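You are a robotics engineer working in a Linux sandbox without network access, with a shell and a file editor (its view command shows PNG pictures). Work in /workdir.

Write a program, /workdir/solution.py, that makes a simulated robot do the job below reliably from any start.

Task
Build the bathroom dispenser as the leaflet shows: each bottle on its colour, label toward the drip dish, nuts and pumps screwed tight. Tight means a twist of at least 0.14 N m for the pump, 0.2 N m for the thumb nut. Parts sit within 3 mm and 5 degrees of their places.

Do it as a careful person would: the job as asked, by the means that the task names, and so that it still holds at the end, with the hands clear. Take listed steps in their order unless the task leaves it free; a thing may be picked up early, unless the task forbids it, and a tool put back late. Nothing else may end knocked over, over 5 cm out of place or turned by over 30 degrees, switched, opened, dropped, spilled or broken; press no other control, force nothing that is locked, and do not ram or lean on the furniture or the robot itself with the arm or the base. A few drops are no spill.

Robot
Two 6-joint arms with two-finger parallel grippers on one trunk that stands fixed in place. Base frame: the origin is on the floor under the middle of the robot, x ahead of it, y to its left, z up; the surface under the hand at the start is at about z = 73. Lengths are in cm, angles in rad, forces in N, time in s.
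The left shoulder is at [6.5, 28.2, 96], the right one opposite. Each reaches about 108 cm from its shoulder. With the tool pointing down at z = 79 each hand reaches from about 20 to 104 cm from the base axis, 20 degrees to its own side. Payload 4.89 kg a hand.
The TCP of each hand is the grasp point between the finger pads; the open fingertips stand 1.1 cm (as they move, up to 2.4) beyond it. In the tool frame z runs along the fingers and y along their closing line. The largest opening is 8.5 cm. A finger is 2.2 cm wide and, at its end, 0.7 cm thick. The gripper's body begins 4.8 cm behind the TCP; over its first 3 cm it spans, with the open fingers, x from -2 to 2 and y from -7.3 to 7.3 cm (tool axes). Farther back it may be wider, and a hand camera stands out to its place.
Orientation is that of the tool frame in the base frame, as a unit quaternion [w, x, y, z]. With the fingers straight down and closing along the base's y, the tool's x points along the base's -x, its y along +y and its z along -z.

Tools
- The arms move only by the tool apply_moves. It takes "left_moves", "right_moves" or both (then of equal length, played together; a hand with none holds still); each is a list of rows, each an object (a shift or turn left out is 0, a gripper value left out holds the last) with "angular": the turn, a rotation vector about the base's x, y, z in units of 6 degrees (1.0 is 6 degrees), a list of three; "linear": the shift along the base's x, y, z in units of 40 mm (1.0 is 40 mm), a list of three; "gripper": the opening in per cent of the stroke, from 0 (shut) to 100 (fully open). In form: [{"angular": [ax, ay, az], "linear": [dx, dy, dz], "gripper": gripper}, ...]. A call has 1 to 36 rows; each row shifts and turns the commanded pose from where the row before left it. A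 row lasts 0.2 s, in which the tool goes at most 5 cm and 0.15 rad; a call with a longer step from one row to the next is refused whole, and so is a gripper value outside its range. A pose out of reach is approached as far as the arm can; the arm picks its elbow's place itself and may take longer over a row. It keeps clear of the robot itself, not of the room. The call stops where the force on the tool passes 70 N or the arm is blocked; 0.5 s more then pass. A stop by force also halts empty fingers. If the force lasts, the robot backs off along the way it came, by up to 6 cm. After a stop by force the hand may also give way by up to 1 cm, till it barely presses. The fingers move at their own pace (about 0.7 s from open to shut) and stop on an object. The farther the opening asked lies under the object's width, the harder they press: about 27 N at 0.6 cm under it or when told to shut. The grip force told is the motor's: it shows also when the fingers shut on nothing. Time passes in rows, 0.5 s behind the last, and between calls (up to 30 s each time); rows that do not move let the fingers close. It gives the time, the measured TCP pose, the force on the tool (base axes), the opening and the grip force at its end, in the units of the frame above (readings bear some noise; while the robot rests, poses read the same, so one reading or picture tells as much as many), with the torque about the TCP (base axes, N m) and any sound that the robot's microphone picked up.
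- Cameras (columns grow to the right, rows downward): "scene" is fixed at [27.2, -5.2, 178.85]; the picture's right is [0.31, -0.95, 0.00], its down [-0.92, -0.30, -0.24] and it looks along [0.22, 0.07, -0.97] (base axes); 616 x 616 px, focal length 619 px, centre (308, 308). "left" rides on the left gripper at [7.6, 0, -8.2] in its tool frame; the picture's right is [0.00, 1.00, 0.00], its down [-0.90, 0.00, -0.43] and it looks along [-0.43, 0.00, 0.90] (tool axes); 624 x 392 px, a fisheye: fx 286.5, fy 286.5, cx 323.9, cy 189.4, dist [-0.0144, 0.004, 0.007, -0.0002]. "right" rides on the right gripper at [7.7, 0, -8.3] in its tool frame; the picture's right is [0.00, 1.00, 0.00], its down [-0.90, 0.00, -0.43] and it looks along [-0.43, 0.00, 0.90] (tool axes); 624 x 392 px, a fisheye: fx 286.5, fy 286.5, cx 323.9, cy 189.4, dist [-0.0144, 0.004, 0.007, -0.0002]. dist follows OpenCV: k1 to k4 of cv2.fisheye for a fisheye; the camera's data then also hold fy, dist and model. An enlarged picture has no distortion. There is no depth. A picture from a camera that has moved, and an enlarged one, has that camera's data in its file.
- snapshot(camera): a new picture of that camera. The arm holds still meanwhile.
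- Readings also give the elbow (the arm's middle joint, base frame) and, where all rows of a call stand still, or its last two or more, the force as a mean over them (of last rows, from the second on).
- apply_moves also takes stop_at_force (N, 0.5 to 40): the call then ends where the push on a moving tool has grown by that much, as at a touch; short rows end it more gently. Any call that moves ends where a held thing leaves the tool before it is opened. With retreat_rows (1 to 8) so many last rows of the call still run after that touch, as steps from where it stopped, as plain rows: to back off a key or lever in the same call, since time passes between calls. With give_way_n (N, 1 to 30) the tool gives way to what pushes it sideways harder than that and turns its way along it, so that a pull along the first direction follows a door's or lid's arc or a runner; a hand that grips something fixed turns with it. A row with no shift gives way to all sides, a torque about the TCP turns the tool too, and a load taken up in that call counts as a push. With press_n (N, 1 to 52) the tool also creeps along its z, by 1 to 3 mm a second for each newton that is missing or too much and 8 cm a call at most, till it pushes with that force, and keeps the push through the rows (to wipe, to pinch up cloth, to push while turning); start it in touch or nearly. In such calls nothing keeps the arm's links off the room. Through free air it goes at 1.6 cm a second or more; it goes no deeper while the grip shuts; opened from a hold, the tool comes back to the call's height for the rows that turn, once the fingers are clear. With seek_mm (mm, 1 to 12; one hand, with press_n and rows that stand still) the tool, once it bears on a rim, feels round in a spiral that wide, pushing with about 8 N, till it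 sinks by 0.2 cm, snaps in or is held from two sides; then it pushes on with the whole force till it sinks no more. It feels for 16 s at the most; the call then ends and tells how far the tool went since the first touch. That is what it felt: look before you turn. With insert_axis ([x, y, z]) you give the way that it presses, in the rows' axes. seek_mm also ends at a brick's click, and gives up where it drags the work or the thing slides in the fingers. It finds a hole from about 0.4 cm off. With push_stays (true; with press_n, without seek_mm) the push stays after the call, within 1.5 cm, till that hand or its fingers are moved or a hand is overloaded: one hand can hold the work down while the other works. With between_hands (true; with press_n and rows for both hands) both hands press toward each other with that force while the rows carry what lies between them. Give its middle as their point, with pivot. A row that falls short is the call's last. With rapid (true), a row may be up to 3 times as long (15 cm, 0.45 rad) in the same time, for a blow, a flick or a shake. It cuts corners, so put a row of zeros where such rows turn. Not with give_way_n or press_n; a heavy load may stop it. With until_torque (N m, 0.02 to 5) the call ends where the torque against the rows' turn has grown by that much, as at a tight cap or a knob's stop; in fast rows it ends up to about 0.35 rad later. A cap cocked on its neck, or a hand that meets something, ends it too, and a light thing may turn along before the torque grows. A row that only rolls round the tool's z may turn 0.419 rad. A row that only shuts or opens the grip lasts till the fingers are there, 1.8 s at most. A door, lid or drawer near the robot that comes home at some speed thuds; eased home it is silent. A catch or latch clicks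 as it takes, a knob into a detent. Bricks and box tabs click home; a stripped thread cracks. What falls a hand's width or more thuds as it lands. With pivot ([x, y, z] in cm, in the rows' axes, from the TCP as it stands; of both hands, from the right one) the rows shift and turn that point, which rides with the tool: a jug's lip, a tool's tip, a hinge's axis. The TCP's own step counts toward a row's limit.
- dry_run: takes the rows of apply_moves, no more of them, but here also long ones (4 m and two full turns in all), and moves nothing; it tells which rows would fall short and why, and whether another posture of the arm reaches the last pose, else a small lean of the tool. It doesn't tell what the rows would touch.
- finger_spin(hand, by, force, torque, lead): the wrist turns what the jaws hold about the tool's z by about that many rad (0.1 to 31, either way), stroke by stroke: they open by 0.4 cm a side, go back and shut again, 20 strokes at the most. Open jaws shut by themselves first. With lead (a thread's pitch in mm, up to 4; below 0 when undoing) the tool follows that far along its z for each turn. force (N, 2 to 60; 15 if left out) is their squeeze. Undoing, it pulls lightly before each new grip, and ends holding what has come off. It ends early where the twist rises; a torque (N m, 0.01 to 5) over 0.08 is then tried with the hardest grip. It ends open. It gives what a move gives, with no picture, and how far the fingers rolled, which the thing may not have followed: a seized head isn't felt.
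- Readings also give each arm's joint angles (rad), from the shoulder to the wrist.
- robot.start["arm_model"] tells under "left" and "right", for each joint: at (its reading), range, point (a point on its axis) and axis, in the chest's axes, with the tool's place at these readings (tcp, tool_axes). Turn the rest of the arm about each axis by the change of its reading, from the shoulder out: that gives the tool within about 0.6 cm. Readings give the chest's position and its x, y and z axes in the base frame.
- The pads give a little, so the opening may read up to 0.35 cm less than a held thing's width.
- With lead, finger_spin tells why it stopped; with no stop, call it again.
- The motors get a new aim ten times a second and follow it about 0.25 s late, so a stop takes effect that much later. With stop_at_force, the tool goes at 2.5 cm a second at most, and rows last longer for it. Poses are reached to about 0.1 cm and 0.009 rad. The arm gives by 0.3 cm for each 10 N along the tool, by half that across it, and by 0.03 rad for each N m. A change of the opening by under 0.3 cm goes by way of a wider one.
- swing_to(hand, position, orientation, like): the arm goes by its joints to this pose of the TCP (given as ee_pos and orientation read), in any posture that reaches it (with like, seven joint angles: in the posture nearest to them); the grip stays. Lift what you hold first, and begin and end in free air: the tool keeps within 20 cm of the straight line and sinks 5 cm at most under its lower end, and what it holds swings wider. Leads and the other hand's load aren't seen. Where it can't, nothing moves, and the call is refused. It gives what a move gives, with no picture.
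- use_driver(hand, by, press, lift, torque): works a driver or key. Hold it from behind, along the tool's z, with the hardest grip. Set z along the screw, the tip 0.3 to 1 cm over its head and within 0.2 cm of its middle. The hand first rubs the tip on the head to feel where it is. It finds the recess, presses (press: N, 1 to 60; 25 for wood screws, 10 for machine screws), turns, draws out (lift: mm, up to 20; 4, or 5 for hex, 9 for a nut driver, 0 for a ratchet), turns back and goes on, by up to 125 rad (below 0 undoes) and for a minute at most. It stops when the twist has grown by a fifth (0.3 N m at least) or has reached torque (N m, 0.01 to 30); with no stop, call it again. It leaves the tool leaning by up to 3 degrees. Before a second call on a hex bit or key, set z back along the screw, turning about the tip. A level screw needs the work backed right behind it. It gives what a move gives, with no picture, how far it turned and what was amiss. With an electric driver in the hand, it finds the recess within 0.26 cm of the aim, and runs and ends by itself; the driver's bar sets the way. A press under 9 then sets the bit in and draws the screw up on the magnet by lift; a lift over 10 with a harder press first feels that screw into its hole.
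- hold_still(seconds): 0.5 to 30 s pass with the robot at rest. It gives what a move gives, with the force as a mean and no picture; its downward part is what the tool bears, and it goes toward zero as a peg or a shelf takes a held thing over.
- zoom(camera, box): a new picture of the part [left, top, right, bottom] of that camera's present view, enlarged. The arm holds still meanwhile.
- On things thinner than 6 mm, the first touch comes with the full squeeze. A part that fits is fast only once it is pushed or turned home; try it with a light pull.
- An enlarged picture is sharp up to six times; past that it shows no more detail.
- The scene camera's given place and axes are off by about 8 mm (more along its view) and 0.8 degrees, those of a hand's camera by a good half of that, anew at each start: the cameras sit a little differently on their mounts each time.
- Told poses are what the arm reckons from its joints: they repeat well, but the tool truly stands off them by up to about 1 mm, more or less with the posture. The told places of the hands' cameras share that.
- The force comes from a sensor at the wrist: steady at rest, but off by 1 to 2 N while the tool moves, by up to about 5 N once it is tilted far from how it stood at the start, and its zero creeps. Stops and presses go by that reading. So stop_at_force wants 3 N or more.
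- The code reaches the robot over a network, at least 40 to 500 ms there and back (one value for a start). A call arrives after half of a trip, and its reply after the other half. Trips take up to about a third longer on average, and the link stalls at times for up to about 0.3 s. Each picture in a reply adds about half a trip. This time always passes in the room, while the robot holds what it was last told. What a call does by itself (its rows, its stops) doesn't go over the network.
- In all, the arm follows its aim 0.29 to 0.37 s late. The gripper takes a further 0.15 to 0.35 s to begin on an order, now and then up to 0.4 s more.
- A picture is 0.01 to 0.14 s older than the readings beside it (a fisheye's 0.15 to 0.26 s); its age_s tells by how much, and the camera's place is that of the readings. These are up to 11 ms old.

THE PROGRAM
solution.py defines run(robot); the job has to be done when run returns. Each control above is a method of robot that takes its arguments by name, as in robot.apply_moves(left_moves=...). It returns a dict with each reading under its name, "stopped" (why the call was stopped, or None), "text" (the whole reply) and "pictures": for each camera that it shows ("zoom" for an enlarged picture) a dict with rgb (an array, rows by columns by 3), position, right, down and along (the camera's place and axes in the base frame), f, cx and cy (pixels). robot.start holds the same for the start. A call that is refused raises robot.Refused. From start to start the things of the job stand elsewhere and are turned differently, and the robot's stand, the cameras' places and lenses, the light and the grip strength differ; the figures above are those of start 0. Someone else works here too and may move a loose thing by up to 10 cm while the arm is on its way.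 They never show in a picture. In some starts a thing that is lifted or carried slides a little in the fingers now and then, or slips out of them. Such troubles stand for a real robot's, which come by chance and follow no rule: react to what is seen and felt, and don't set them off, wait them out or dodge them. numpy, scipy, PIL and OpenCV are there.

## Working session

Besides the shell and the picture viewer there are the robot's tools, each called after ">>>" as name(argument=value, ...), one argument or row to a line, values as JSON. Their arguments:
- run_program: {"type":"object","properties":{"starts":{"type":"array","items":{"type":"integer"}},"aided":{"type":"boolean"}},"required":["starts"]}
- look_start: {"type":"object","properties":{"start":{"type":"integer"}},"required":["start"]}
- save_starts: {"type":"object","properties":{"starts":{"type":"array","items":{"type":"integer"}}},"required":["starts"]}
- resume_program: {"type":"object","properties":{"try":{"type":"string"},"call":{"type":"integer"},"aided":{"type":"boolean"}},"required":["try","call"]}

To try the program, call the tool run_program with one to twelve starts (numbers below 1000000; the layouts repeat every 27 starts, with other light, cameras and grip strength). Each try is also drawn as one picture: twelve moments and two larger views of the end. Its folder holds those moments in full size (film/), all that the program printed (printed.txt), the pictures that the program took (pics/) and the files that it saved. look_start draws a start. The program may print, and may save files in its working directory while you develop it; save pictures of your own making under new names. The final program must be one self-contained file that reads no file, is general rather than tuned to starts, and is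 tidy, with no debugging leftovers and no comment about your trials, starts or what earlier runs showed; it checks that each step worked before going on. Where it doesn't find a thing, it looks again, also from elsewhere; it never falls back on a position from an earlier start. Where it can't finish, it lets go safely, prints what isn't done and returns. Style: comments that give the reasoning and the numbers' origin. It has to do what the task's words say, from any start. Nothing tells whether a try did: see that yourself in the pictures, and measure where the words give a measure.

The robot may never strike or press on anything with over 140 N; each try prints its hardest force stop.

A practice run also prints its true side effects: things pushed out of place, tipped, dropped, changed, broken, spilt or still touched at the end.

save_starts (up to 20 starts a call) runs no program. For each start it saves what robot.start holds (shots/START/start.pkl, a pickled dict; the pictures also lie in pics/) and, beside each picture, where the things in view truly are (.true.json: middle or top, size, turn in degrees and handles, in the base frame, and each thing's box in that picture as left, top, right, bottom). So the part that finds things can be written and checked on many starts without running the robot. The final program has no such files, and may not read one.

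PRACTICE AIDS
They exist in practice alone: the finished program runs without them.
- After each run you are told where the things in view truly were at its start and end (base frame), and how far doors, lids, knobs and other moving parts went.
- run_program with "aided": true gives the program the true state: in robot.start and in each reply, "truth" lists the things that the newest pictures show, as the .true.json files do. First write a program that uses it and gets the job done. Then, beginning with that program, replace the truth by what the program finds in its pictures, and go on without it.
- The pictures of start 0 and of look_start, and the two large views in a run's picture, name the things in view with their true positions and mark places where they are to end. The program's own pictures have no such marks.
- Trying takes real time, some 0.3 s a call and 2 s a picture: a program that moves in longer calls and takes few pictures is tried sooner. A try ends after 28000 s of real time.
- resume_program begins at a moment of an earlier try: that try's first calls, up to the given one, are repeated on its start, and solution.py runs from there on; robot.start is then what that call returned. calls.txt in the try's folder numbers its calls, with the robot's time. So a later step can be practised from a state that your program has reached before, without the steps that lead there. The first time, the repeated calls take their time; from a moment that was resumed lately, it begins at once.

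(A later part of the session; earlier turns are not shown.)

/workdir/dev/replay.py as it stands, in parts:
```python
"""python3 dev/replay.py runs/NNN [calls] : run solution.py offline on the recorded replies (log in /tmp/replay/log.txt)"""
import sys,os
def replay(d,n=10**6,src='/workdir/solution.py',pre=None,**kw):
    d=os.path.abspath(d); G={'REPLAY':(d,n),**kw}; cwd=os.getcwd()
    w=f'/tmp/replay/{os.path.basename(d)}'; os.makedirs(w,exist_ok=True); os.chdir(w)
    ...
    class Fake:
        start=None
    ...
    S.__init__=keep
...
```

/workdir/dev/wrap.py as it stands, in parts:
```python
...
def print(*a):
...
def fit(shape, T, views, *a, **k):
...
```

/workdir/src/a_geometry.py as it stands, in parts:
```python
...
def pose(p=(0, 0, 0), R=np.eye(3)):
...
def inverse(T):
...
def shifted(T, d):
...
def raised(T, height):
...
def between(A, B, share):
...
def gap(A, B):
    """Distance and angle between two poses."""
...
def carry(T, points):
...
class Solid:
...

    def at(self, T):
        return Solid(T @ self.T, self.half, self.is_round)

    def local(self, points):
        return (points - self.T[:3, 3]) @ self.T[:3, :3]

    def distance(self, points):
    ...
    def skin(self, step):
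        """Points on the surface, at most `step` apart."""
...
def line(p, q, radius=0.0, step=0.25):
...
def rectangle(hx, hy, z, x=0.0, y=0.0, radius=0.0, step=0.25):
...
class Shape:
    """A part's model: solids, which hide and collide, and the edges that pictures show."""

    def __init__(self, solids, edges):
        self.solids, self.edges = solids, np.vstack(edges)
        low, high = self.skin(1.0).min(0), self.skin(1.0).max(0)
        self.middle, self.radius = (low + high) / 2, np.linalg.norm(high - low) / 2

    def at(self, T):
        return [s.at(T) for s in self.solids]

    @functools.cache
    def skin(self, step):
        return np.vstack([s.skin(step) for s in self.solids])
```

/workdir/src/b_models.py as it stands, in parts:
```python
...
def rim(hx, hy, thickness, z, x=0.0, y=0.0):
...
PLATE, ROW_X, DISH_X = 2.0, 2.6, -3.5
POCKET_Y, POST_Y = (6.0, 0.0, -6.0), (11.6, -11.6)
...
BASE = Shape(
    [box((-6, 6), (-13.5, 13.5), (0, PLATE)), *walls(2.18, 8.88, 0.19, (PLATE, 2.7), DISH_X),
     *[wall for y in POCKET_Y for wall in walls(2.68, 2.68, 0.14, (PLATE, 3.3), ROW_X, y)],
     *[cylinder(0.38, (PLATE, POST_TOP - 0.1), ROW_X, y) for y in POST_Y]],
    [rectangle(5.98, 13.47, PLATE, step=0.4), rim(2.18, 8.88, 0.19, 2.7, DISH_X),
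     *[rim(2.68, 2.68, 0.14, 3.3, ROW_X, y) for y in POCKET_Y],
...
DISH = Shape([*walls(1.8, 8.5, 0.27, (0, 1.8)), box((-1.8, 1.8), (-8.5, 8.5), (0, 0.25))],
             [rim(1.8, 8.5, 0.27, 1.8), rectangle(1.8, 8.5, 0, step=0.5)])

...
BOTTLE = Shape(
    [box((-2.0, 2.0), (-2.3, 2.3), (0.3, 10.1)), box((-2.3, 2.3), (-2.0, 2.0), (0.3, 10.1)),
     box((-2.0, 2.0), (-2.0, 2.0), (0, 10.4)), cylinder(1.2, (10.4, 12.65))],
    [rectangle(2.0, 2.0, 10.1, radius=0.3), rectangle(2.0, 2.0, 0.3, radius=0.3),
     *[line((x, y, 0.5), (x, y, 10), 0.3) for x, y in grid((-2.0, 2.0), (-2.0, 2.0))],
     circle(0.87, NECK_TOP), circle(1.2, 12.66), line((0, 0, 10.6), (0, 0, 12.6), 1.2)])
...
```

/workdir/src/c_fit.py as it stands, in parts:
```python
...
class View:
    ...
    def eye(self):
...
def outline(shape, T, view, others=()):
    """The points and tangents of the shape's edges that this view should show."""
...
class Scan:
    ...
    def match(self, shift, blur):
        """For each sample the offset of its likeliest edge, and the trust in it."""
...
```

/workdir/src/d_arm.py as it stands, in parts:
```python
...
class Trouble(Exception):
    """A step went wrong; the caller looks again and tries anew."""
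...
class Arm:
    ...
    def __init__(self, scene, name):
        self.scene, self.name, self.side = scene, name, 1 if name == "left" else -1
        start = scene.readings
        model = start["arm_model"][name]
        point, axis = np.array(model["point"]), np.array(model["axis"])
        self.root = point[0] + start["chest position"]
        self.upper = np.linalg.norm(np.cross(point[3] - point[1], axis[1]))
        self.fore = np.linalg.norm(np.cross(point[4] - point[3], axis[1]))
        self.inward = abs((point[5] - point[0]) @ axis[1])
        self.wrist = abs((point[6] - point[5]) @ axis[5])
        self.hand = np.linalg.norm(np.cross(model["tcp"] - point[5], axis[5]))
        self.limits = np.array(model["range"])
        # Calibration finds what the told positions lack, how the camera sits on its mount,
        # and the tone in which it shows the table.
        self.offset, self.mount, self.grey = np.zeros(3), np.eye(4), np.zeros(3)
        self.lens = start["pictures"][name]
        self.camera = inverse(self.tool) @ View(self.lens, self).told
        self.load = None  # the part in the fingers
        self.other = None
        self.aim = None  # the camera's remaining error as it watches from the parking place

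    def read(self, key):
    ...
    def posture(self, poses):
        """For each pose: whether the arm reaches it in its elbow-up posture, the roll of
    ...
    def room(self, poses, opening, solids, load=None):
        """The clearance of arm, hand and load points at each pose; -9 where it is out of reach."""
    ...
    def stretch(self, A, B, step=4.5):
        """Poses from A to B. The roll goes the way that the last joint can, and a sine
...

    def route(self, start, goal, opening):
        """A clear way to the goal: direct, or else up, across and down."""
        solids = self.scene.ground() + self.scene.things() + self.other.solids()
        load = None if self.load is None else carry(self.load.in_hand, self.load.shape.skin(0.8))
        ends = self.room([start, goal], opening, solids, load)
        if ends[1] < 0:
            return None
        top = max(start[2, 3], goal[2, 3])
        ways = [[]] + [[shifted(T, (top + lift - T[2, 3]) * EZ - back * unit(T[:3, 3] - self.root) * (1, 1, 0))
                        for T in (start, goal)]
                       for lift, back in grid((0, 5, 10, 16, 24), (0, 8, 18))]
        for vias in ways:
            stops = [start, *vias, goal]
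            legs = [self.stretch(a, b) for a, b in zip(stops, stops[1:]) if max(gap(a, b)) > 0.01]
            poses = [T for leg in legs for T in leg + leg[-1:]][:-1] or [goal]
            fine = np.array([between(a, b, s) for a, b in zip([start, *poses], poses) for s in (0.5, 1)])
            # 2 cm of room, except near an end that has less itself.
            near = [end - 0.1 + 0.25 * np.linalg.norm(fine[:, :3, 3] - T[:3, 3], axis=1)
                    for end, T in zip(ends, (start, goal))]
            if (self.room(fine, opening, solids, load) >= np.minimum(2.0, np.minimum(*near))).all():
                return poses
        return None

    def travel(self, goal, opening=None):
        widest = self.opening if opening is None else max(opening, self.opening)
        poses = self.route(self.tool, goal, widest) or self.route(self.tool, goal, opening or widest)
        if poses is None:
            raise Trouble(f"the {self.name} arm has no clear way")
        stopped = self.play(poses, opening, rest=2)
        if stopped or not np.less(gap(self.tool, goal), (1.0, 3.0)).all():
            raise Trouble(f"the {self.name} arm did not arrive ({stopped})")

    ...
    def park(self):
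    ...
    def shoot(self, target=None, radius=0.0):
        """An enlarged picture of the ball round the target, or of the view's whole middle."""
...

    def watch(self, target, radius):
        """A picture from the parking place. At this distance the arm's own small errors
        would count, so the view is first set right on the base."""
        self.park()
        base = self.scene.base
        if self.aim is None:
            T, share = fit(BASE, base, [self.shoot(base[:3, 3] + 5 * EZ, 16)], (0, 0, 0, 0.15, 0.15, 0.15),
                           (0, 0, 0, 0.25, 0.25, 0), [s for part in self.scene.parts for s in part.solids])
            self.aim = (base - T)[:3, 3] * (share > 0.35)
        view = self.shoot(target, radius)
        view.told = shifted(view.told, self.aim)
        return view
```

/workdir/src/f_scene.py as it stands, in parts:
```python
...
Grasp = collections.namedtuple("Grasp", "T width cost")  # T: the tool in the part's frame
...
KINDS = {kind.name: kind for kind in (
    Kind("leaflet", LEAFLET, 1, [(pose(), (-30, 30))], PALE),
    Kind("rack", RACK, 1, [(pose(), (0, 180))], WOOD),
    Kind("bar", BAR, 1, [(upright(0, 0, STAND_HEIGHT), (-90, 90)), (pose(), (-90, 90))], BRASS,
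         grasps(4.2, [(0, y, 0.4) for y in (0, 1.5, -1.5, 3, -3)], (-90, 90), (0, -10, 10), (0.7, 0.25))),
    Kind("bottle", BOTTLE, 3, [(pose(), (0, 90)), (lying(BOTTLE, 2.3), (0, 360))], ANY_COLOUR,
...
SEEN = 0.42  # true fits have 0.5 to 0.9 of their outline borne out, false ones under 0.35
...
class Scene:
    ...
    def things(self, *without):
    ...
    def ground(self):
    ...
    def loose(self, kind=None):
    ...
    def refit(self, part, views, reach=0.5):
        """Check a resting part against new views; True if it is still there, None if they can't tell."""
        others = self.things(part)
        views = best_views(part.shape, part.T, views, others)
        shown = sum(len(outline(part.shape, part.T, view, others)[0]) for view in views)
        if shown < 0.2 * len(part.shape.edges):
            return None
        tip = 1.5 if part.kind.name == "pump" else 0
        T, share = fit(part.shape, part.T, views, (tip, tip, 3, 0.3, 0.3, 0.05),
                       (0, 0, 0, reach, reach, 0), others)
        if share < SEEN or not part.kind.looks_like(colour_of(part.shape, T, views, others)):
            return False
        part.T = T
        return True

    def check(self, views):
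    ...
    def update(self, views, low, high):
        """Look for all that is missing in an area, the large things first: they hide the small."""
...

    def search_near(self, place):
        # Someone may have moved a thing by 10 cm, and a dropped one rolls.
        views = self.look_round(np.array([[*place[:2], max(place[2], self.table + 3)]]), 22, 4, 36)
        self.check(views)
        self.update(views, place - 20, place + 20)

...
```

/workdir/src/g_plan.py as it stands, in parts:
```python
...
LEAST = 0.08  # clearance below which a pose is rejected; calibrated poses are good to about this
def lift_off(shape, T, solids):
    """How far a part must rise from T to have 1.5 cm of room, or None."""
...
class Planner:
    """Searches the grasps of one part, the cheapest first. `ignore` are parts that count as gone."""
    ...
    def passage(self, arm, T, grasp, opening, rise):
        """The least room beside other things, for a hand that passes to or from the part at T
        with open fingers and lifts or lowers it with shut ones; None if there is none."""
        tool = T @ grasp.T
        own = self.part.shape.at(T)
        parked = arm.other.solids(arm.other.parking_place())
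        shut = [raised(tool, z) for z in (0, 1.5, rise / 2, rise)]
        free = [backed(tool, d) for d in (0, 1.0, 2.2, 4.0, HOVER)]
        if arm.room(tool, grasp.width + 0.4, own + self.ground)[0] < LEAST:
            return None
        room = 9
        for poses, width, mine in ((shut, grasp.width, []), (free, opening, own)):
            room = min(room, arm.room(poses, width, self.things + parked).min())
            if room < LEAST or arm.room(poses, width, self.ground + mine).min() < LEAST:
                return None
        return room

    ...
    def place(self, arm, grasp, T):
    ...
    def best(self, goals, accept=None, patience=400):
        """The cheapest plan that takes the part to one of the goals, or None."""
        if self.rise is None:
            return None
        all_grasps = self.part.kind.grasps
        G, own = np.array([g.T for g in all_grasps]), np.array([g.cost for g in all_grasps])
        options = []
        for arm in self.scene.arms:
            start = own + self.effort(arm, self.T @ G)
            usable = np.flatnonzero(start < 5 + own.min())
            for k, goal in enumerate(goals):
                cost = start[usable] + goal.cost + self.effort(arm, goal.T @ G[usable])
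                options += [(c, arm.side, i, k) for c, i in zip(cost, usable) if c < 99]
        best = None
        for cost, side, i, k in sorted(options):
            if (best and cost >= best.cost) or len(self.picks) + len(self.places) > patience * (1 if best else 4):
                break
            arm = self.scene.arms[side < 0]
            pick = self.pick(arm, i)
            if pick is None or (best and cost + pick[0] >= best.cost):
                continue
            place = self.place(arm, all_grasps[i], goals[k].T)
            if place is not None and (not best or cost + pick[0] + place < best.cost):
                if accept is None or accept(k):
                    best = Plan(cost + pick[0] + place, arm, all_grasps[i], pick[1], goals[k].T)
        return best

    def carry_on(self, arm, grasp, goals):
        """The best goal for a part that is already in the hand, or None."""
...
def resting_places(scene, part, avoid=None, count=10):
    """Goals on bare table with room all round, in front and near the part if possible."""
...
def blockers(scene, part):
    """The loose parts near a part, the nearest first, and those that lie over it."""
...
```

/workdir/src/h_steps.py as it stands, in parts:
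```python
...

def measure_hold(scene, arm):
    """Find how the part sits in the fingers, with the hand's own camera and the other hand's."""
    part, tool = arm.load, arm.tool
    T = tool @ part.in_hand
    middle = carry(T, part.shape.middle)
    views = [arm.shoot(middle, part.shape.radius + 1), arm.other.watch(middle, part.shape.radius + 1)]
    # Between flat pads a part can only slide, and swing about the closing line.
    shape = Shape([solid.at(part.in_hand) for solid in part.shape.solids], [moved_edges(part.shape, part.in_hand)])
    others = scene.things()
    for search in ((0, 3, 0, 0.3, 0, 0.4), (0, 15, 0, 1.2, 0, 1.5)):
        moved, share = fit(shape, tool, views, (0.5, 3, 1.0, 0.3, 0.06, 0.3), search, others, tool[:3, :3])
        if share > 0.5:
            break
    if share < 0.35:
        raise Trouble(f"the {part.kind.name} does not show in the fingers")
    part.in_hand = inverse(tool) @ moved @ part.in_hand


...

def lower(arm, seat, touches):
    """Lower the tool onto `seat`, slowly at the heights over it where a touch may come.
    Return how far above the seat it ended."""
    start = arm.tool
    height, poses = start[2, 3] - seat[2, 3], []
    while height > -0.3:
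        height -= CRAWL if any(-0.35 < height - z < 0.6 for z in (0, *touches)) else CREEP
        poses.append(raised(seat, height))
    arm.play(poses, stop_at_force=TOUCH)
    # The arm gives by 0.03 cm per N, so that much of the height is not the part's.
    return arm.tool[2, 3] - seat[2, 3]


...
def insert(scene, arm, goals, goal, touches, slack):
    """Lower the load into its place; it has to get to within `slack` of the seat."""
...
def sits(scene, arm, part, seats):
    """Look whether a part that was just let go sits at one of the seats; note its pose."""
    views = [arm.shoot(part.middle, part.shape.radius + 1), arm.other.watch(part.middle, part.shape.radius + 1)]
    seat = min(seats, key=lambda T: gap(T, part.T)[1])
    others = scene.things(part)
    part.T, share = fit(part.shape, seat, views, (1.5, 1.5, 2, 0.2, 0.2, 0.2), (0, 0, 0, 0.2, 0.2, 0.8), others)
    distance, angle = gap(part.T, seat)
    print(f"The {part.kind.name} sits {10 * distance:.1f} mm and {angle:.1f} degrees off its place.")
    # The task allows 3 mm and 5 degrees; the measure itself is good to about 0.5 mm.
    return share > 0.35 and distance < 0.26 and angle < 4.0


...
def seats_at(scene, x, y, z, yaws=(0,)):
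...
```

View /workdir/dev/v.png

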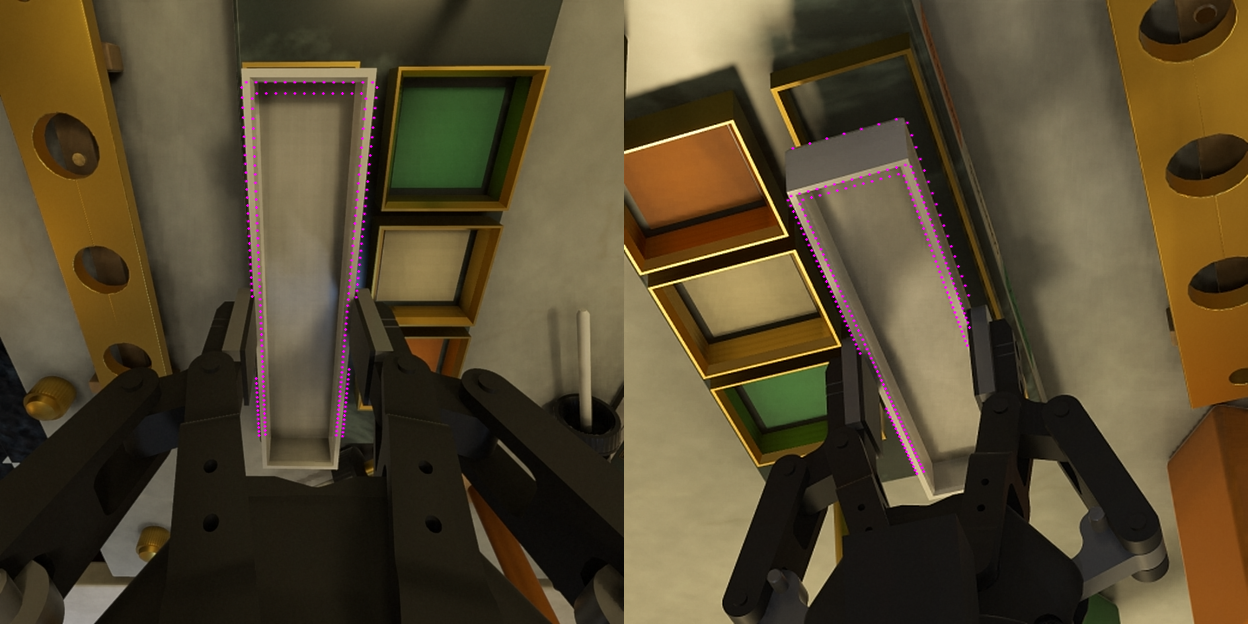

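```bash
cd /workdir && cat > /tmp/t1.py <<'E'
import sys; sys.path.insert(0,'/workdir/dev')
from replay import replay
import numpy as np,time
G=replay('runs/017_start2',81); globals().update({k:v for k,v in G.items() if k!='print'})
sc=SC; arm=sc.arms[0]; part=arm.load
goals=resting_places(sc,part); pl=Planner(sc,part); gr=Grasp(inverse(part.in_hand),part.width,0)
goal=pl.carry_on(arm,gr,goals); rise=lift_off(part.shape,goal,pl.things+pl.ground); print(goal,rise)
above=raised(goal@gr.T,rise)
solids=sc.ground()+sc.things()+arm.other.solids(); load=carry(part.in_hand,part.shape.skin(.8))
print(arm.room([arm.tool,above],arm.opening,solids,load), arm.posture([arm.tool,above])[:2])
for T in arm.stretch(arm.tool,above): print(T[:3,3],arm.room(T,arm.opening,solids,load))
E
python3 /tmp/t1.py 2>&1 | tail -50 | cut -c1-120 | awk 'NR>7' | head -24
cat > /tmp/t2.py <<'E'
import sys; sys.path.insert(0,'/workdir/dev')
from replay import replay
import numpy as np,time
def pre(G):
    def stop(*a,**k): raise G['_End']()
    G['move_aside']=stop
G=replay('runs/017_start0',65,pre=pre); globals().update({k:v for k,v in G.items() if k!='print'})
sc=SC; part=[p for p in sc.loose(KINDS['bottle']) if p.pocket==2][0]; print(part.T)
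print([[o.kind.name for o in l] for l in blockers(sc,part)])
goals=seats_at(sc,ROW_X,POCKET_Y[2],PLATE); pl=Planner(sc,part); t=time.time(); print(pl.best(goals),time.time()-t,pl.rise)
print([(a.name,i,v) for (a,i),v in pl.picks.items() if v][:10],len(pl.picks)); print(list(pl.places.values()))
print(lift_off(BOTTLE,goals[0].T,pl.things+pl.ground))
E
python3 /tmp/t2.py 2>&1 | tail -12 | cut -c1-400
```

```text
[[ 0.87 -0.5   0.   62.04]
 [ 0.5   0.87  0.   32.09]
 [ 0.    0.    1.   73.07]
 [ 0.    0.    0.    1.  ]] 2.0
[2.37 1.51] (array([ True,  True]), array([57.49, 63.49]))
[53.2  -1.22 80.96] [1.94]
[53.97  1.78 80.69] [1.45]
[54.9   5.41 80.37] [-0.59]
[55.99  9.67 79.99] [-0.32]
[57.18 14.32 79.57] [-0.18]
[58.37 18.97 79.15] [-0.97]
[59.46 23.23 78.77] [0.27]
[60.39 26.86 78.45] [-1.16]
[61.15 29.86 78.18] [-0.28]
[61.82 32.47 77.95] [1.51]
real 26 cpu 33
The dish sits 1.6 mm and 2.2 degrees off its place.
[[ 0.89  0.45  0.   43.06]
 [-0.45  0.89  0.   34.44]
 [ 0.   -0.    1.   72.8 ]
 [ 0.    0.    0.    1.  ]]
[['bottle'], []]
None 0.6946375370025635 2.0
[('left', np.int64(132), (0.0, 4.2))] 205
[None]
3.0
```

```bash
cd /workdir && python3 - <<'E'
import re
def sub(f,a,b,n=1):
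    t=open(f).read(); assert t.count(a)>=1,(f,a); open(f,'w').write(t.replace(a,b) if n==0 else t.replace(a,b,n))
# models
sub('src/b_models.py',"[rim(1.8, 8.5, 0.27, 1.8), rectangle(1.8, 8.5, 0, step=0.5)])",
    "[rim(1.8, 8.5, 0.27, 1.8), rectangle(1.8, 8.5, 0, step=0.5), rectangle(1.53, 8.23, 0.25, step=0.5)])")
sub('src/a_geometry.py','''    def at(self, T):
        return [s.at(T) for s in self.solids]
''','''    def at(self, T):
        return [s.at(T) for s in self.solids]

    def edges_at(self, T):
        return np.c_[carry(T, self.edges[:, :3]), self.edges[:, 3:6] @ T[:3, :3].T, self.edges[:, 6]]
''')
sub('src/a_geometry.py','''        low, high = self.skin(1.0).min(0), self.skin(1.0).max(0)
''','''        self.skin = functools.cache(lambda step: np.vstack([s.skin(step) for s in solids]))
        low, high = self.skin(1.0).min(0), self.skin(1.0).max(0)
''')
sub('src/a_geometry.py','''
    @functools.cache
    def skin(self, step):
        return np.vstack([s.skin(step) for s in self.solids])
''','''

def joined(*pieces):
    """One shape from several, each given with its pose."""
    return Shape([solid for shape, T in pieces for solid in shape.at(T)], [shape.edges_at(T) for shape, T in pieces])
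''')
# route margins
sub('src/d_arm.py','''        for vias in ways:
            stops''','''        options = []
        for vias in ways:
            stops''')
sub('src/d_arm.py','''            # 2 cm of room, except near an end that has less itself.
            near = [end - 0.1 + 0.25 * np.linalg.norm(fine[:, :3, 3] - T[:3, 3], axis=1)
                    for end, T in zip(ends, (start, goal))]
            if (self.room(fine, opening, solids, load) >= np.minimum(2.0, np.minimum(*near))).all():
                return poses
        return None
''','''            # A way should have 2 cm of room, except near an end that has less itself.
            near = [end - 0.1 + 0.25 * np.linalg.norm(fine[:, :3, 3] - T[:3, 3], axis=1)
                    for end, T in zip(ends, (start, goal))]
            room = self.room(fine, opening, solids, load)
            tight = room[room < np.minimum(2.0, np.minimum(*near))]
            if not len(tight):
                return poses
            options.append((tight.min() - 0.002 * len(poses), poses))
        room, poses = max(options, key=lambda option: option[0])
        if not narrow or room < min(0.4, ends.min() - 0.3):
            return None
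        # A narrow way is taken at a third of the speed, at which the arm keeps to it.
        return [between(a, b, s) for a, b in zip([start, *poses], poses) for s in (1 / 3, 2 / 3, 1)]
''')
sub('src/d_arm.py','def route(self, start, goal, opening):','def route(self, start, goal, opening, narrow=False):')
sub('src/d_arm.py','''        if ends[1] < 0:
''','''        if ends[1] < (-0.3 if narrow else 0):
''')
sub('src/d_arm.py',"self.route(self.tool, goal, opening or widest)","self.route(self.tool, goal, opening or widest, narrow=True)")
t=open('src/d_arm.py').read(); i=t.index('\n    def watch(self'); open('src/d_arm.py','w').write(t[:i])
sub('src/d_arm.py',"""        self.aim = None  # the camera's remaining error as it watches from the parking place
""","")
sub('src/d_arm.py',"""            self.aim = None
""","")
sub('src/f_scene.py','''        part.T = T
        return True
''','''        # It rests as high as before; the rest is the camera's error.
        part.T = raised(T, part.T[2, 3] - T[2, 3])
        return True
''')
sub('src/f_scene.py','''    def search_near(self, place):''','''    def watch(self, arm, part, T):
        """Views of a part in or under a hand, by that hand and from the other's parking place.

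        Told poses are off by 1 mm and more, so each view is set right on what has been built.
        """
        arm.other.park()
        built = joined((BASE, self.base), *[(p.shape, p.T) for p in self.parts if p.placed and p is not part])
        others = self.things(part, *[p for p in self.parts if p.placed]) + part.shape.at(T)
        middle, views = carry(T, part.shape.middle), []
        for camera in (arm, arm.other):
            view = camera.shoot(middle, max(part.shape.radius + 2, 9))
            if len(outline(built, np.eye(4), view, others)[0]) > 150:
                shift, share = fit(built, np.eye(4), [view], (0, 0, 0, 0.1, 0.1, 0.1), (0, 0, 0, 0.15, 0.15, 0.15), others)
                view.told = shifted(view.told, -shift[:3, 3] * (share > SEEN))
            views.append(view)
        return views

    def search_near(self, place):''')
# planner
sub('src/g_plan.py','''        if arm.room(tool, grasp.width + 0.4, own + self.ground)[0] < LEAST:
            return None
        room = 9
''','''        # A part that is already held may use up what the models have to spare.
        room, least = 9, LEAST if self.part.in_hand is None else -0.25
''')
sub('src/g_plan.py',"if room < LEAST or arm.room(poses, width, self.ground + mine).min() < LEAST:","if room < least or arm.room(poses, width, self.ground + mine).min() < least:")
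t=open('src/h_steps.py').read(); i=t.index('def measure_hold'); j=t.index('def lower(')
t=t[:i]+'''def fit_near(shape, T, views, spread, searches, others, axes=np.eye(3)):
    """Fit from the expected pose, and from farther off only where that is clearly better:
    parallel edges, as on a thin wall, are easily taken for each other."""
    best = fit(shape, T, views, spread, None, others, axes)
    for search in searches:
        if best[1] < 0.7:
            far = fit(shape, T, views, spread, search, others, axes)
            best = far if far[1] > best[1] + 0.06 else best
    return best


def measure_hold(scene, arm):
    """Find how the part sits in the fingers."""
    part, tool = arm.load, arm.tool
    views = scene.watch(arm, part, tool @ part.in_hand)
    # Between flat pads a part mostly slides, or swings about the closing line.
    moved, share = fit_near(joined((part.shape, part.in_hand)), tool, views, (1.0, 3, 1.0, 0.3, 0.1, 0.3),
                            [(0, 4, 0, 0.4, 0.1, 0.5), (0, 20, 0, 1.2, 0, 1.5)], scene.things(), tool[:3, :3])
    if share < 0.35:
        raise Trouble(f"the {part.kind.name} does not show in the fingers")
    part.in_hand = inverse(tool) @ moved @ part.in_hand


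'''+t[j:]
open('src/h_steps.py','w').write(t)
sub('src/h_steps.py','''    views = [arm.shoot(part.middle, part.shape.radius + 1), arm.other.watch(part.middle, part.shape.radius + 1)]
    seat = min(seats, key=lambda T: gap(T, part.T)[1])
    others = scene.things(part)
    part.T, share = fit(part.shape, seat, views, (1.5, 1.5, 2, 0.2, 0.2, 0.2), (0, 0, 0, 0.2, 0.2, 0.8), others)
''','''    seat = min(seats, key=lambda T: gap(T, part.T)[1])
    part.T, share = fit_near(part.shape, seat, scene.watch(arm, part, seat), (0.3, 0.3, 2, 0.2, 0.2, 0.1),
                             [(0, 0, 3, 0.25, 0.25, 0), (4, 4, 0, 0.2, 0.2, 1.0)], scene.things(part))
''')
sub('src/h_steps.py','''    start = arm.tool
    height, poses = start[2, 3] - seat[2, 3], []
''','''    height, poses = arm.tool[2, 3] - seat[2, 3], []
''')
E
python3 dev/build.py wrap.py
```

```text
1937 lines
```

>>> run_program(
  starts=[0,2],
  aided=true,
)

```text
start 0: the program ran to its end; ended at 450 s after 253 calls; force stops 0; side effects: none; picture: runs/018_start0/film.png
truly, at the start (base frame, cm): shampoo bottle middle [54.9, 32.6, 79.4], turned -21.0 degrees; conditioner bottle middle [68.4, 6.9, 79.4], turned 16.0 degrees; shower gel bottle middle [43.1, 34.4, 79.4], turned -117.0 degrees; teak sleeve middle [60.0, -14.5, 79.0], turned 90.0 degrees; teak sleeve middle [66.9, -14.5, 79.0], turned 90.0 degrees; drip dish middle [53.1, 25.1, 73.9], turned 178.0 degrees; lock bar middle [42.0, 6.0, 74.6], turned -90.0 degrees; thumb nut middle [41.3, -15.5, 74.0], turned -67.0 degrees; thumb nut middle [57.6, -19.7, 74.0], turned 17.0 degrees; pump middle [68.8, -21.5, 74.4], turned 16.0 degrees; pump middle [72.5, -23.2, 75.1], turned 113.0 degrees; pump middle [67.9, -5.8,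 75.1], turned -148.0 degrees; flask handle middle [53.5, 53.8, 78.8], turned -90.0 degrees; block battery middle [58.5, -41.5, 73.9], turned -90.0 degrees; fuse middle [67.5, -41.5, 74.1], turned -90.0 degrees; dispenser base middle [56.0, 6.0, 80.2], turned -90.0 degrees
truly, at the end (base frame, cm): shampoo bottle middle [58.6, 12.0, 81.4], turned -89.0 degrees; conditioner bottle middle [58.6, 6.0, 81.4], turned -90.0 degrees; shower gel bottle middle [58.6, 0.0, 81.4], turned -89.0 degrees; teak sleeve middle [60.0, -14.5, 79.0], turned 90.0 degrees; teak sleeve middle [66.9, -14.5, 79.0], turned 90.0 degrees; drip dish middle [52.6, 5.9, 75.9], turned 90.0 degrees; lock bar middle [42.0, 6.0, 74.6], turned -90.0 degrees; thumb nut middle [41.3, -15.5, 74.0], turned -67.0 degrees; thumb nut middle [57.6, -19.7, 74.0], turned 17.0 degrees; pump middle [68.8, -21.5, 74.4], turned 16.0 degrees; pump middle [72.5, -23.2, 75.1], turned 113.0 degrees; pump middle [67.9, -5.8, 75.1], turned -148.0 degrees; leaflet middle [87.9, 1.9, 86.3], turned -82.0 degrees; dispenser base middle [56.0, 6.0, 80.2], turned -90.0 degrees; fuse middle [67.5, -41.5, 74.1], turned -90.0 degrees; block battery middle [58.5, -41.5, 73.9], turned -90.0 degrees
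real 639 cpu 78
! Trying again, since things have moved.
! Trying again, since things have moved.
! Trying again, since things have moved.
! Trying again, since things have moved.
! Trying again, since things have moved.
Not done, since the sleeve could not be put in place: the sleeves, the lock bar.

start 2: the program ran to its end; ended at 412 s after 184 calls; force stops 0; side effects: none; picture: runs/018_start2/film.png
truly, at the start (base frame, cm): shampoo bottle middle [52.7, 25.6, 79.4], turned 115.0 degrees; conditioner bottle middle [43.5, 22.1, 79.4], turned -82.0 degrees; shower gel bottle middle [43.0, 14.4, 79.4], turned -124.0 degrees; teak sleeve middle [60.0, -24.5, 79.0], turned 90.0 degrees; teak sleeve middle [67.0, -24.5, 79.0], turned 91.0 degrees; drip dish middle [68.1, 16.7, 73.9], turned 104.0 degrees; lock bar middle [42.6, -4.2, 74.6], turned -90.0 degrees; thumb nut middle [39.6, -33.0, 74.0], turned 163.0 degrees; thumb nut middle [35.9, -14.7, 74.0], turned -157.0 degrees; pump middle [54.6, -23.9, 74.7], turned -61.0 degrees; pump middle [85.4, -41.5, 75.1], turned -147.0 degrees; pump middle [69.6, -13.3, 74.3], turned 22.0 degrees; dispenser base middle [56.0, -4.0, 80.2], turned -90.0 degrees; block battery middle [58.5, -51.5, 73.9], turned -90.0 degrees; fuse middle [67.5, -51.5, 74.1], turned -90.0 degrees; leaflet middle [84.2, -4.2, 86.3], turned -91.0 degrees
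truly, at the end (base frame, cm): shampoo bottle middle [58.6, 2.0, 81.4], turned -89.0 degrees; conditioner bottle middle [58.6, -4.0, 81.4], turned -91.0 degrees; shower gel bottle middle [58.6, -10.0, 81.4], turned -90.0 degrees; teak sleeve middle [58.6, -15.6, 80.2], turned 138.0 degrees; teak sleeve middle [58.6, 7.6, 80.2], turned 149.0 degrees; drip dish middle [52.5, -4.0, 75.9], turned 90.0 degrees; lock bar middle [58.7, -4.0, 85.9], turned -90.0 degrees; thumb nut middle [39.6, -33.0, 74.0], turned 163.0 degrees; thumb nut middle [35.9, -14.7, 74.0], turned -157.0 degrees; pump middle [54.6, -23.9, 74.7], turned -61.0 degrees; pump middle [85.4, -41.5, 75.1], turned -147.0 degrees; pump middle [69.6, -13.3, 74.3], turned 22.0 degrees; dispenser base middle [56.0, -4.0, 80.2], turned -90.0 degrees; leaflet middle [84.2, -4.2, 86.3], turned -91.0 degrees; block battery middle [58.5, -51.5, 73.9], turned -90.0 degrees; fuse middle [67.5, -51.5, 74.1], turned -90.0 degrees
real 532 cpu 45
The bottle sits 1.3 mm and 0.4 degrees off its place.
The bottle sits 1.1 mm and 1.1 degrees off its place.
The bottle sits 0.9 mm and 0.6 degrees off its place.
The sleeve sits 2.3 mm and 0.3 degrees off its place.
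The sleeve sits 0.7 mm and 0.1 degrees off its place.
The bar sits 0.8 mm and 0.6 degrees off its place.
```

```bash
cd /workdir && grep -n -m1 -B8 -A14 "things have moved" runs/018_start0/log.txt | cut -c1-150; echo ======; grep -n "The bottle" runs/018_start2/log.txt | tail -1; awk '/The bottle/{c++} c>=3' runs/018_start2/log.txt | grep -v zoom | cut -c1-135 | sed 's/apply_ //; s/{.stop_at_force.: /S/' | awk 'NR<26 || NR>48'
```

```text
343-   [191] 338s/493r apply_ l n11  p[47.44, 36.48, 110.59] F[1.4, 0.4, 1.0] Tz-0.12 op8.53/0.0 
344-   [192] 342s/495r apply_ r n13  p[66.9, -14.57, 90.57] F[-0.1, -0.6, 0.2] Tz-0.01 op3.6/0.1 
345-   [193] zoom r
346-      fit SLEEVE v1 s0.95 [ 59.94 -14.46  73.72] yaw -3.9 tilt 0.0 d [0.01 0.01 0.01] 0.0
347-      fit SLEEVE v1 s0.90 [ 66.87 -14.45  73.72] yaw -3.3 tilt 0.0 d [-0.    0.04  0.02] 0.1
348-      fit PUMP v1 s0.89 [67.58 -3.46 74.84] yaw -16.7 tilt 100.2 d [0.03 0.04 0.  ] 1.3
349-      fit PUMP v1 s0.74 [ 73.9  -21.41  74.9 ] yaw 162.1 tilt 100.0 d [-0.02  0.07 -0.03] 1.0
350-      fit PUMP v1 s0.81 [ 70.12 -23.28  74.58] yaw -165.4 tilt 90.5 d [-0.02  0.03 -0.01] 0.8
351:! Trying again, since things have moved.
352-   [194] 344s/499r apply_ r n7  p[58.14, -5.3, 99.46] F[0.4, -0.9, 0.1] Tz-0.03 op8.48/0.0 
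353-   [195] zoom r
354-   [196] 348s/503r apply_ r n10  p[71.14, -17.97, 98.09] F[1.4, 0.9, -0.8] Tz0.13 op8.48/0.1 
355-   [197] zoom r
356-   [198] 350s/507r apply_ r n8  p[58.05, -18.46, 95.74] F[0.6, -0.4, 0.2] Tz0.04 op8.48/0.1 
357-   [199] zoom r
358-   [200] 354s/511r apply_ r n12  p[58.06, 6.64, 95.75] F[0.1, -1.2, 0.4] Tz-0.02 op8.48/0.1 
359-   [201] zoom r
360-      fit BAR v1 s0.80 [41.93  6.17 74.05] yaw -0.2 tilt 0.0 d [-0.04  0.12 -0.04] 0.1
361-      fit SLEEVE v4 s0.82 [ 59.91 -14.46  73.74] yaw -3.8 tilt 0.0 d [-0.03  0.    0.03] 0.1
362-      fit SLEEVE v4 s0.75 [ 66.84 -14.46  73.75] yaw -2.9 tilt 0.0 d [-0.03 -0.01  0.04] 0.4
363-      fit PUMP v4 s0.66 [ 73.87 -21.46  74.88] yaw 161.7 tilt 100.5 d [-0.03 -0.05 -0.05] 0.8
364-      fit PUMP v3 s0.68 [ 70.06 -23.27  74.63] yaw -165.5 tilt 91.0 d [-0.06  0.01  0.03] 0.8
365-      fit NUT v4 s0.72 [ 57.47 -19.64  72.98] yaw -1.9 tilt 0.0 d [-0.04  0.05  0.1 ] 0.4
======
251:The bottle sits 0.9 mm and 0.6 degrees off its place.
The bottle sits 0.9 mm and 0.6 degrees off its place.
   [135] 303s/397r l n28  p[47.59, 26.43, 110.53] F[1.6, 2.7, -0.9] Tz-0.2 op8.51/0.1 
   [136] 308s/400r r n16  p[67.07, -24.41, 90.64] F[1.1, -0.2, 0.6] Tz0.02 op3.52/0.1 
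      fit SLEEVE v1 s0.92 [ 60.02 -24.38  73.84] yaw -2.4 tilt 0.0 d [ 0.04 -0.01  0.01] 0.0
      fit SLEEVE v1 s0.85 [ 67.02 -24.43  73.87] yaw -2.5 tilt 0.0 d [-0.01 -0.02  0.02] 0.3
      fit PUMP v1 s0.77 [ 71.27 -14.91  74.7 ] yaw -158.8 tilt 88.1 d [ 0.01 -0.04 -0.02] 1.8
      fit PUMP v1 s0.80 [ 55.92 -21.72  74.68] yaw -56.1 tilt 91.4 d [-0.02  0.11 -0.  ] 1.1
   [138] 310s/404r r n3  p[66.9, -24.41, 87.19] F[1.1, -0.3, 1.2] Tz0.01 op3.52/0.0 
   [139] 313s/406r r n8 S7.0} p[66.94, -24.42, 83.66] F[1.4, -0.4, 0.2] Tz-0.01 op3.52/0.0 
   [140] 314s/407r r n1  p[66.93, -24.42, 83.68] F[0.9, 0.1, 0.6] Tz-0.02 op1.79/27.7 
   [141] 316s/410r r n4 S25} p[66.94, -24.45, 85.19] F[0.7, -0.1, 0.6] Tz-0.01 op1.79/27.9 
   [142] 318s/412r r n4  p[66.95, -24.43, 89.73] F[0.8, -0.2, -0.2] Tz-0.02 op1.79/28.0 
   [143] 323s/417r r n19  p[58.54, 7.75, 98.85] F[1.0, 0.0, 0.2] Tz0.01 op1.79/27.4 
      fit None v1 s0.73 [-0.02  0.02 -0.09] yaw 0.0 tilt 0.0 d [-0.02  0.02 -0.09] 0.0
      fit None v1 s0.62 [ 0.09  0.12 -0.1 ] yaw 0.0 tilt 0.0 d [ 0.09  0.12 -0.1 ] 0.0
      fit None v2 s0.92 [58.52  7.73 98.96] yaw -135.0 tilt 179.4 d [-0.08 -0.02  0.1 ] 0.4
   [146] 326s/423r r n3  p[58.57, 7.65, 98.75] F[0.5, 0.3, 0.3] Tz-0.01 op1.79/27.7 
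   [147] 334s/434r r n36 S7.0} p[58.63, 7.73, 84.88] F[1.0, 0.3, 1.3] Tz0.0 op1.76/27.7 stopped in row 36 (righ
   [148] 336s/436r r n1  p[58.63, 7.73, 84.88] F[0.8, 0.5, 0.9] Tz0.0 op2.64/0.1 
   [149] 338s/438r r n7  p[58.54, 7.66, 91.86] F[1.1, 0.0, 0.1] Tz0.0 op2.64/0.1 
      fit None v1 s0.77 [-0.06  0.   -0.09] yaw -0.0 tilt 0.0 d [-0.06  0.   -0.09] 0.0
      fit None v1 s0.65 [ 0.07  0.26 -0.1 ] yaw 0.0 tilt 0.0 d [ 0.07  0.26 -0.1 ] 0.0
      fit SLEEVE v2 s0.87 [58.63  7.63 75.29] yaw 44.9 tilt 0.2 d [ 0.   -0.07  0.22] 0.3
The sleeve sits 2.3 mm and 0.3 degrees off its place.
   [152] 345s/446r r n17  p[60.0, -24.36, 90.71] F[0.9, -0.3, 0.9] Tz0.0 op3.55/0.1 
   [173] 392s/502r l n1  p[42.66, -4.26, 76.46] F[0.5, 0.9, -0.4] Tz-0.02 op4.19/27.0 
   [174] 394s/505r l n4 S25} p[42.65, -4.23, 77.98] F[0.4, 0.8, -2.3] Tz-0.04 op4.19/28.0 
   [175] 395s/507r l n1  p[42.64, -4.24, 78.46] F[0.2, 0.8, -1.9] Tz-0.04 op4.19/27.6 
   [176] 398s/510r l n12  p[58.71, -3.98, 92.35] F[0.2, 0.8, -2.4] Tz-0.04 op4.19/28.1 
      fit None v1 s0.83 [-0.02  0.03 -0.16] yaw 0.0 tilt 0.0 d [-0.02  0.03 -0.16] 0.0
      fit None v1 s0.67 [ 0.01 -0.16  0.1 ] yaw -0.0 tilt 0.0 d [ 0.01 -0.16  0.1 ] 0.0
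      fit None v2 s0.86 [58.69 -4.   92.51] yaw 90.2 tilt 179.5 d [ 0.04 -0.02  0.17] 1.0
   [179] 402s/517r l n3  p[58.7, -3.98, 92.19] F[0.3, 0.7, -2.3] Tz-0.02 op4.19/27.6 
   [180] 406s/523r l n17 S7.0} p[58.65, -4.0, 88.18] F[0.2, 0.7, 1.4] Tz-0.02 op4.19/28.2 stopped in row 17 (le
   [181] 408s/526r l n1  p[58.64, -4.0, 88.18] F[0.1, 0.5, 0.2] Tz-0.02 op5.04/0.0 
   [182] 411s/528r l n7  p[58.49, -3.96, 95.17] F[-0.1, 0.2, -0.3] Tz0.0 op5.04/0.0 
      fit None v1 s0.72 [-0.02 -0.01 -0.12] yaw 0.0 tilt 0.0 d [-0.02 -0.01 -0.12] 0.0
      fit None v1 s0.70 [-0.   -0.18  0.16] yaw -0.0 tilt 0.0 d [-0.   -0.18  0.16] 0.0
      fit BAR v2 s0.79 [58.66 -3.94 85.63] yaw 0.0 tilt 0.6 d [ 0.03 -0.04  0.06] 0.6
The bar sits 0.8 mm and 0.6 degrees off its place.
```

```bash
cd /workdir && grep "\[180\]" runs/018_start2/log.txt | cut -c100-500; cat > dev/lg.sh <<'E'
#!/bin/bash
# dev/lg.sh run from to : compact log between two call numbers
awk -v a=$2 -v b=$3 '{ if (match($0,/^   \[[0-9]+\]/)) n=substr($0,5,RLENGTH-5)+0 } n>=a && n<=b' /workdir/runs/$1/log.txt | grep -v zoom | sed "s/apply_ //; s/{.stop_at_force.: /S/; s/^ *//; s/, /,/g; s/  */ /g; s/stopped in row \([0-9]*\) (.* hand): the force on the tool changed.*/STOP\1/; s/\/[0-9]*r / /" | cut -c1-${4:-130}
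E
chmod +x dev/lg.sh; dev/lg.sh 018_start0 44 190 | grep -v "^fit" | cut -c1-48 | paste - - - | column -t -s$'\t' | cut -c1-160
```

```text
02 op4.19/28.2 stopped in row 17 (left hand): the force on the tool changed by as much as was asked; the commanded pose now lies on the row's line, as far along as the tool got stopped in row 17 (left hand): the force on the tool changed by as much as was asked; the commanded pose now lies on the row's line, as far along as the tool gotbash: column: command not found
```

```bash
cd /workdir && dev/lg.sh 018_start0 44 190 | grep -v "^fit" | sed 's/ F\[.*op/ /; s/\.\([0-9]\)[0-9]/.\1/g' | cut -c1-52 | tr '\n' '|' | fold -w 4000
```

```text
[44] 97s r n15 p[47.5,-24.3,110.5] 8.5/0.0 |[45] 101s l n16 p[48.6,25.0,83.1] 5.4/0.1 |[47] 102s l n3 p[48.5,25.3,79.6] 5.4/0.1 |[48] 105s l n8 S7.0} p[48.4,25.3,76.1] 5.4/0.1 |[49] 107s l n1 p[48.4,25.3,76.1] 3.6/26.6 |[50] 108s l n4 S25} p[48.4,25.3,77.5] 3.6/26.3 |[51] 109s l n1 p[48.4,25.3,78.1] 3.6/27.0 |[52] 116s l n28 p[52.5,10.6,81.1] 3.6/26.5 |[55] 118s l n3 p[52.4,10.7,81.1] 3.6/26.6 |[56] 121s l n13 S7.0} p[52.5,10.7,78.7] 3.6/26.9 STO|The dish stopped 0.6 cm short; lifting it to try aga|[57] 122s l n3 p[52.4,10.7,81.1] 3.6/26.3 |[58] 123s l n3 p[52.4,10.7,81.1] 3.6/26.4 |[61] 125s l n3 p[52.5,10.6,81.2] 3.6/26.3 |[62] 128s l n13 S7.0} p[52.4,10.5,78.7] 3.6/26.8 STO|The dish stopped 0.5 cm short; lifting it to try aga|[63] 130s l n3 p[52.4,10.6,81.2] 3.6/26.6 |[64] 131s l n3 p[52.4,10.6,81.2] 3.6/26.5 |[67] 133s l n3 p[52.4,10.6,81.1] 3.6/26.7 |[68] 136s l n13 S7.0} p[52.6,10.5,78.7] 3.6/26.6 STO|The dish stopped 0.6 cm short; lifting it to try aga|[69] 137s l n3 p[52.4,10.6,81.1] 3.6/26.6 |[70] 139s l n3 p[52.5,10.5,81.1] 3.6/26.2 |[73] 141s l n3 p[52.4,10.2,81.2] 3.6/26.7 |[74] 143s l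 n13 S7.0} p[52.4,10.2,78.8] 3.6/26.4 STO|The dish stopped 0.6 cm short; lifting it to try aga|[75] 144s l n3 p[52.3,10.2,81.2] 3.6/26.3 |[76] 146s l n3 p[52.5,10.2,81.2] 3.6/27.4 |[79] 148s l n3 p[52.4,10.1,81.2] 3.6/26.1 |[80] 150s l n13 S7.0} p[52.5,10.1,78.8] 3.6/26.9 STO|The dish stopped 0.6 cm short; lifting it to try aga|[81] 152s l n3 p[52.4,10.1,81.3] 3.6/27.1 |[82] 153s l n3 p[52.5,10.0,81.2] 3.6/26.5 |[85] 155s l n3 p[52.5,10.0,81.1] 3.6/26.6 |[86] 158s l n13 S7.0} p[52.4,10.0,78.9] 3.6/26.2 STO|The dish stopped 0.8 cm short; lifting it to try aga|[87] 159s l n3 p[52.5,10.0,81.1] 3.6/26.9 |! Trying again,since the dish does not go in.|[88] 168s l n25 p[58.4,44.1,78.1] 3.6/26.4 |! Trying again,since the dish does not show in the f|[91] 172s l n3 p[58.4,44.1,78.0] 3.6/26.0 |[94] 175s l n3 p[58.7,43.8,78.1] 3.6/27.2 |[95] 177s l n7 S7.0} p[58.7,43.8,76.3] 3.6/27.0 STOP|[96] 178s l n1 p[58.6,43.8,76.2] 4.5/0.0 |[97] 181s l n7 p[58.7,43.6,83.3] 4.5/0.0 |[99] 183s l n8 p[55.5,49.3,99.5] 8.5/0.1 |[101] 186s l n9 p[64.7,34.9,100.3] 8.5/0.0 |[103] 189s l n9 p[52.1,27.8,94.6] 8.5/0.0 |[105] 192s l n8 p[65.2,23.4,93.1] 8.5/0.1 |[107] 197s l n16 p[55.5,45.8,83.1] 5.4/0.0 |[109] 199s l n3 p[55.4,45.8,79.6] 5.4/0.0 |[110] 201s l n8 S7.0} p[55.5,45.8,76.2] 5.4/0.1 |[111] 203s l n1 p[55.5,45.8,76.2] 3.6/26.8 |[112] 204s l n4 S25} p[55.4,45.8,77.7] 3.6/26.4 |[113] 205s l n1 p[55.5,45.8,78.2] 3.6/26.3 |[114] 211s l n23 p[52.4,6.0,81.1] 3.6/27.0 |[117] 212s l n3 p[52.5,5.9,81.3] 3.6/27.5 |[118] 216s l n13 S7.0} p[52.5,5.9,78.4] 3.6/26.6 STO|[119] 217s l n1 p[52.5,5.9,78.4] 4.5/0.0 |[120] 219s l n7 p[52.6,5.8,85.4] 4.5/0.0 |The dish sits 0.3 mm and 0.5 degrees off its place.|[123] 226s l n25 p[43.0,34.5,89.8] 6.4/0.1 |[125] 227s l n3 p[43.1,34.6,86.2] 6.4/0.0 |[126] 229s l n8 S7.0}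 p[43.2,34.6,82.8] 6.4/0.1 |[127] 232s l n1 p[43.2,34.6,82.8] 4.6/26.7 |[128] 233s l n4 S25} p[43.1,34.6,84.3] 4.6/27.0 |[129] 234s l n1 p[43.1,34.6,84.8] 4.6/26.7 |[130] 239s l n18 p[58.5,0.1,87.7] 4.6/26.4 |[133] 241s l n3 p[58.5,-0.1,87.9] 4.6/26.8 |[134] 243s l n13 S7.0} p[58.5,0.0,85.6] 4.6/26.4 STO|The bottle stopped 0.6 cm short; lifting it to try a|[135] 245s l n3 p[58.5,-0.1,87.9] 4.6/25.9 |[136] 246s l n3 p[58.5,-0.0,87.9] 4.6/26.7 |[139] 248s l n3 p[58.6,-0.0,88.0] 4.6/26.0 |[140] 251s l n13 S7.0} p[58.4,-0.0,85.5] 4.6/25.3 ST|The bottle stopped 0.6 cm short; lifting it to try a|[141] 252s l n3 p[58.6,-0.0,88.0] 4.6/25.5 |[142] 254s l n3 p[58.5,0.0,87.9] 4.6/25.2 |[145] 256s l n3 p[58.5,0.0,87.9] 4.6/25.6 |[146] 258s l n13 S7.0} p[58.7,0.0,85.9] 4.6/25.9 STO|The bottle stopped 0.9 cm short; lifting it to try a|[147] 260s l n3 p[58.6,-0.0,88.0] 4.6/25.5 |[148] 261s l n3 p[58.6,-0.0,87.9] 4.6/25.7 |[151] 263s l n3 p[58.5,-0.0,88.0] 4.6/25.6 |[152] 266s l n13 S7.0} p[58.4,0.0,84.9] 4.6/25.6 |[153] 268s l n1 p[58.4,0.0,84.9] 5.4/0.1 |[154] 270s l n7 p[58.3,0.1
,91.5] 5.4/0.1 |The bottle sits 2.1 mm and 0.4 degrees off its place|[157] 273s l n5 p[65.9,-0.4,96.8] 8.5/0.0 |[159] 276s l n14 p[68.4,7.0,89.7] 6.4/0.1 |[161] 278s l n3 p[68.4,7.0,86.1] 6.4/0.0 |[162] 280s l n8 S7.0} p[68.4,7.0,82.7] 6.4/0.0 |[163] 283s l n1 p[68.3,7.0,82.7] 4.6/26.8 |[164] 284s l n4 S25} p[68.3,7.0,84.2] 4.6/26.9 |[165] 285s l n1 p[68.3,7.0,84.7] 4.6/27.0 |[166] 291s l n26 p[58.6,6.0,95.7] 4.6/26.8 |[169] 293s l n3 p[58.7,6.0,95.5] 4.6/27.2 |[170] 300s l n30 S7.0} p[58.7,6.0,84.7] 4.6/26.5 STO|[171] 302s l n1 p[58.6,6.0,84.7] 5.4/0.0 |[172] 304s l n7 p[58.7,6.0,91.7] 5.4/0.0 |The bottle sits 0.4 mm and 0.8 degrees off its place|[175] 308s l n13 p[54.8,32.8,89.7] 6.3/0.0 |[177] 310s l n3 p[54.9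,32.5,86.2] 6.3/0.0 |[178] 312s l n8 S7.0} p[55.1,32.6,82.8] 6.3/0.0 |[179] 314s l n1 p[55.1,32.6,82.7] 4.6/26.8 |[180] 316s l n4 S25} p[55.0,32.6,84.3] 4.6/26.6 |[181] 317s l n1 p[55.0,32.6,84.8] 4.6/26.4 |[182] 322s l n22 p[58.5,12.0,95.7] 4.6/26.1 |[185] 324s l n3 p[58.6,11.7,96.1] 4.6/26.0 |[186] 331s l n30 S7.0} p[58.6,11.7,85.2] 4.6/26.4 ST|[187] 332s l n1 p[58.6,11.7,85.2] 5.4/0.0 |[188] 334s l n7 p[58.6,11.6,92.1] 5.4/0.1 |The bottle sits 0.4 mm and 0.3 degrees off its place|
```

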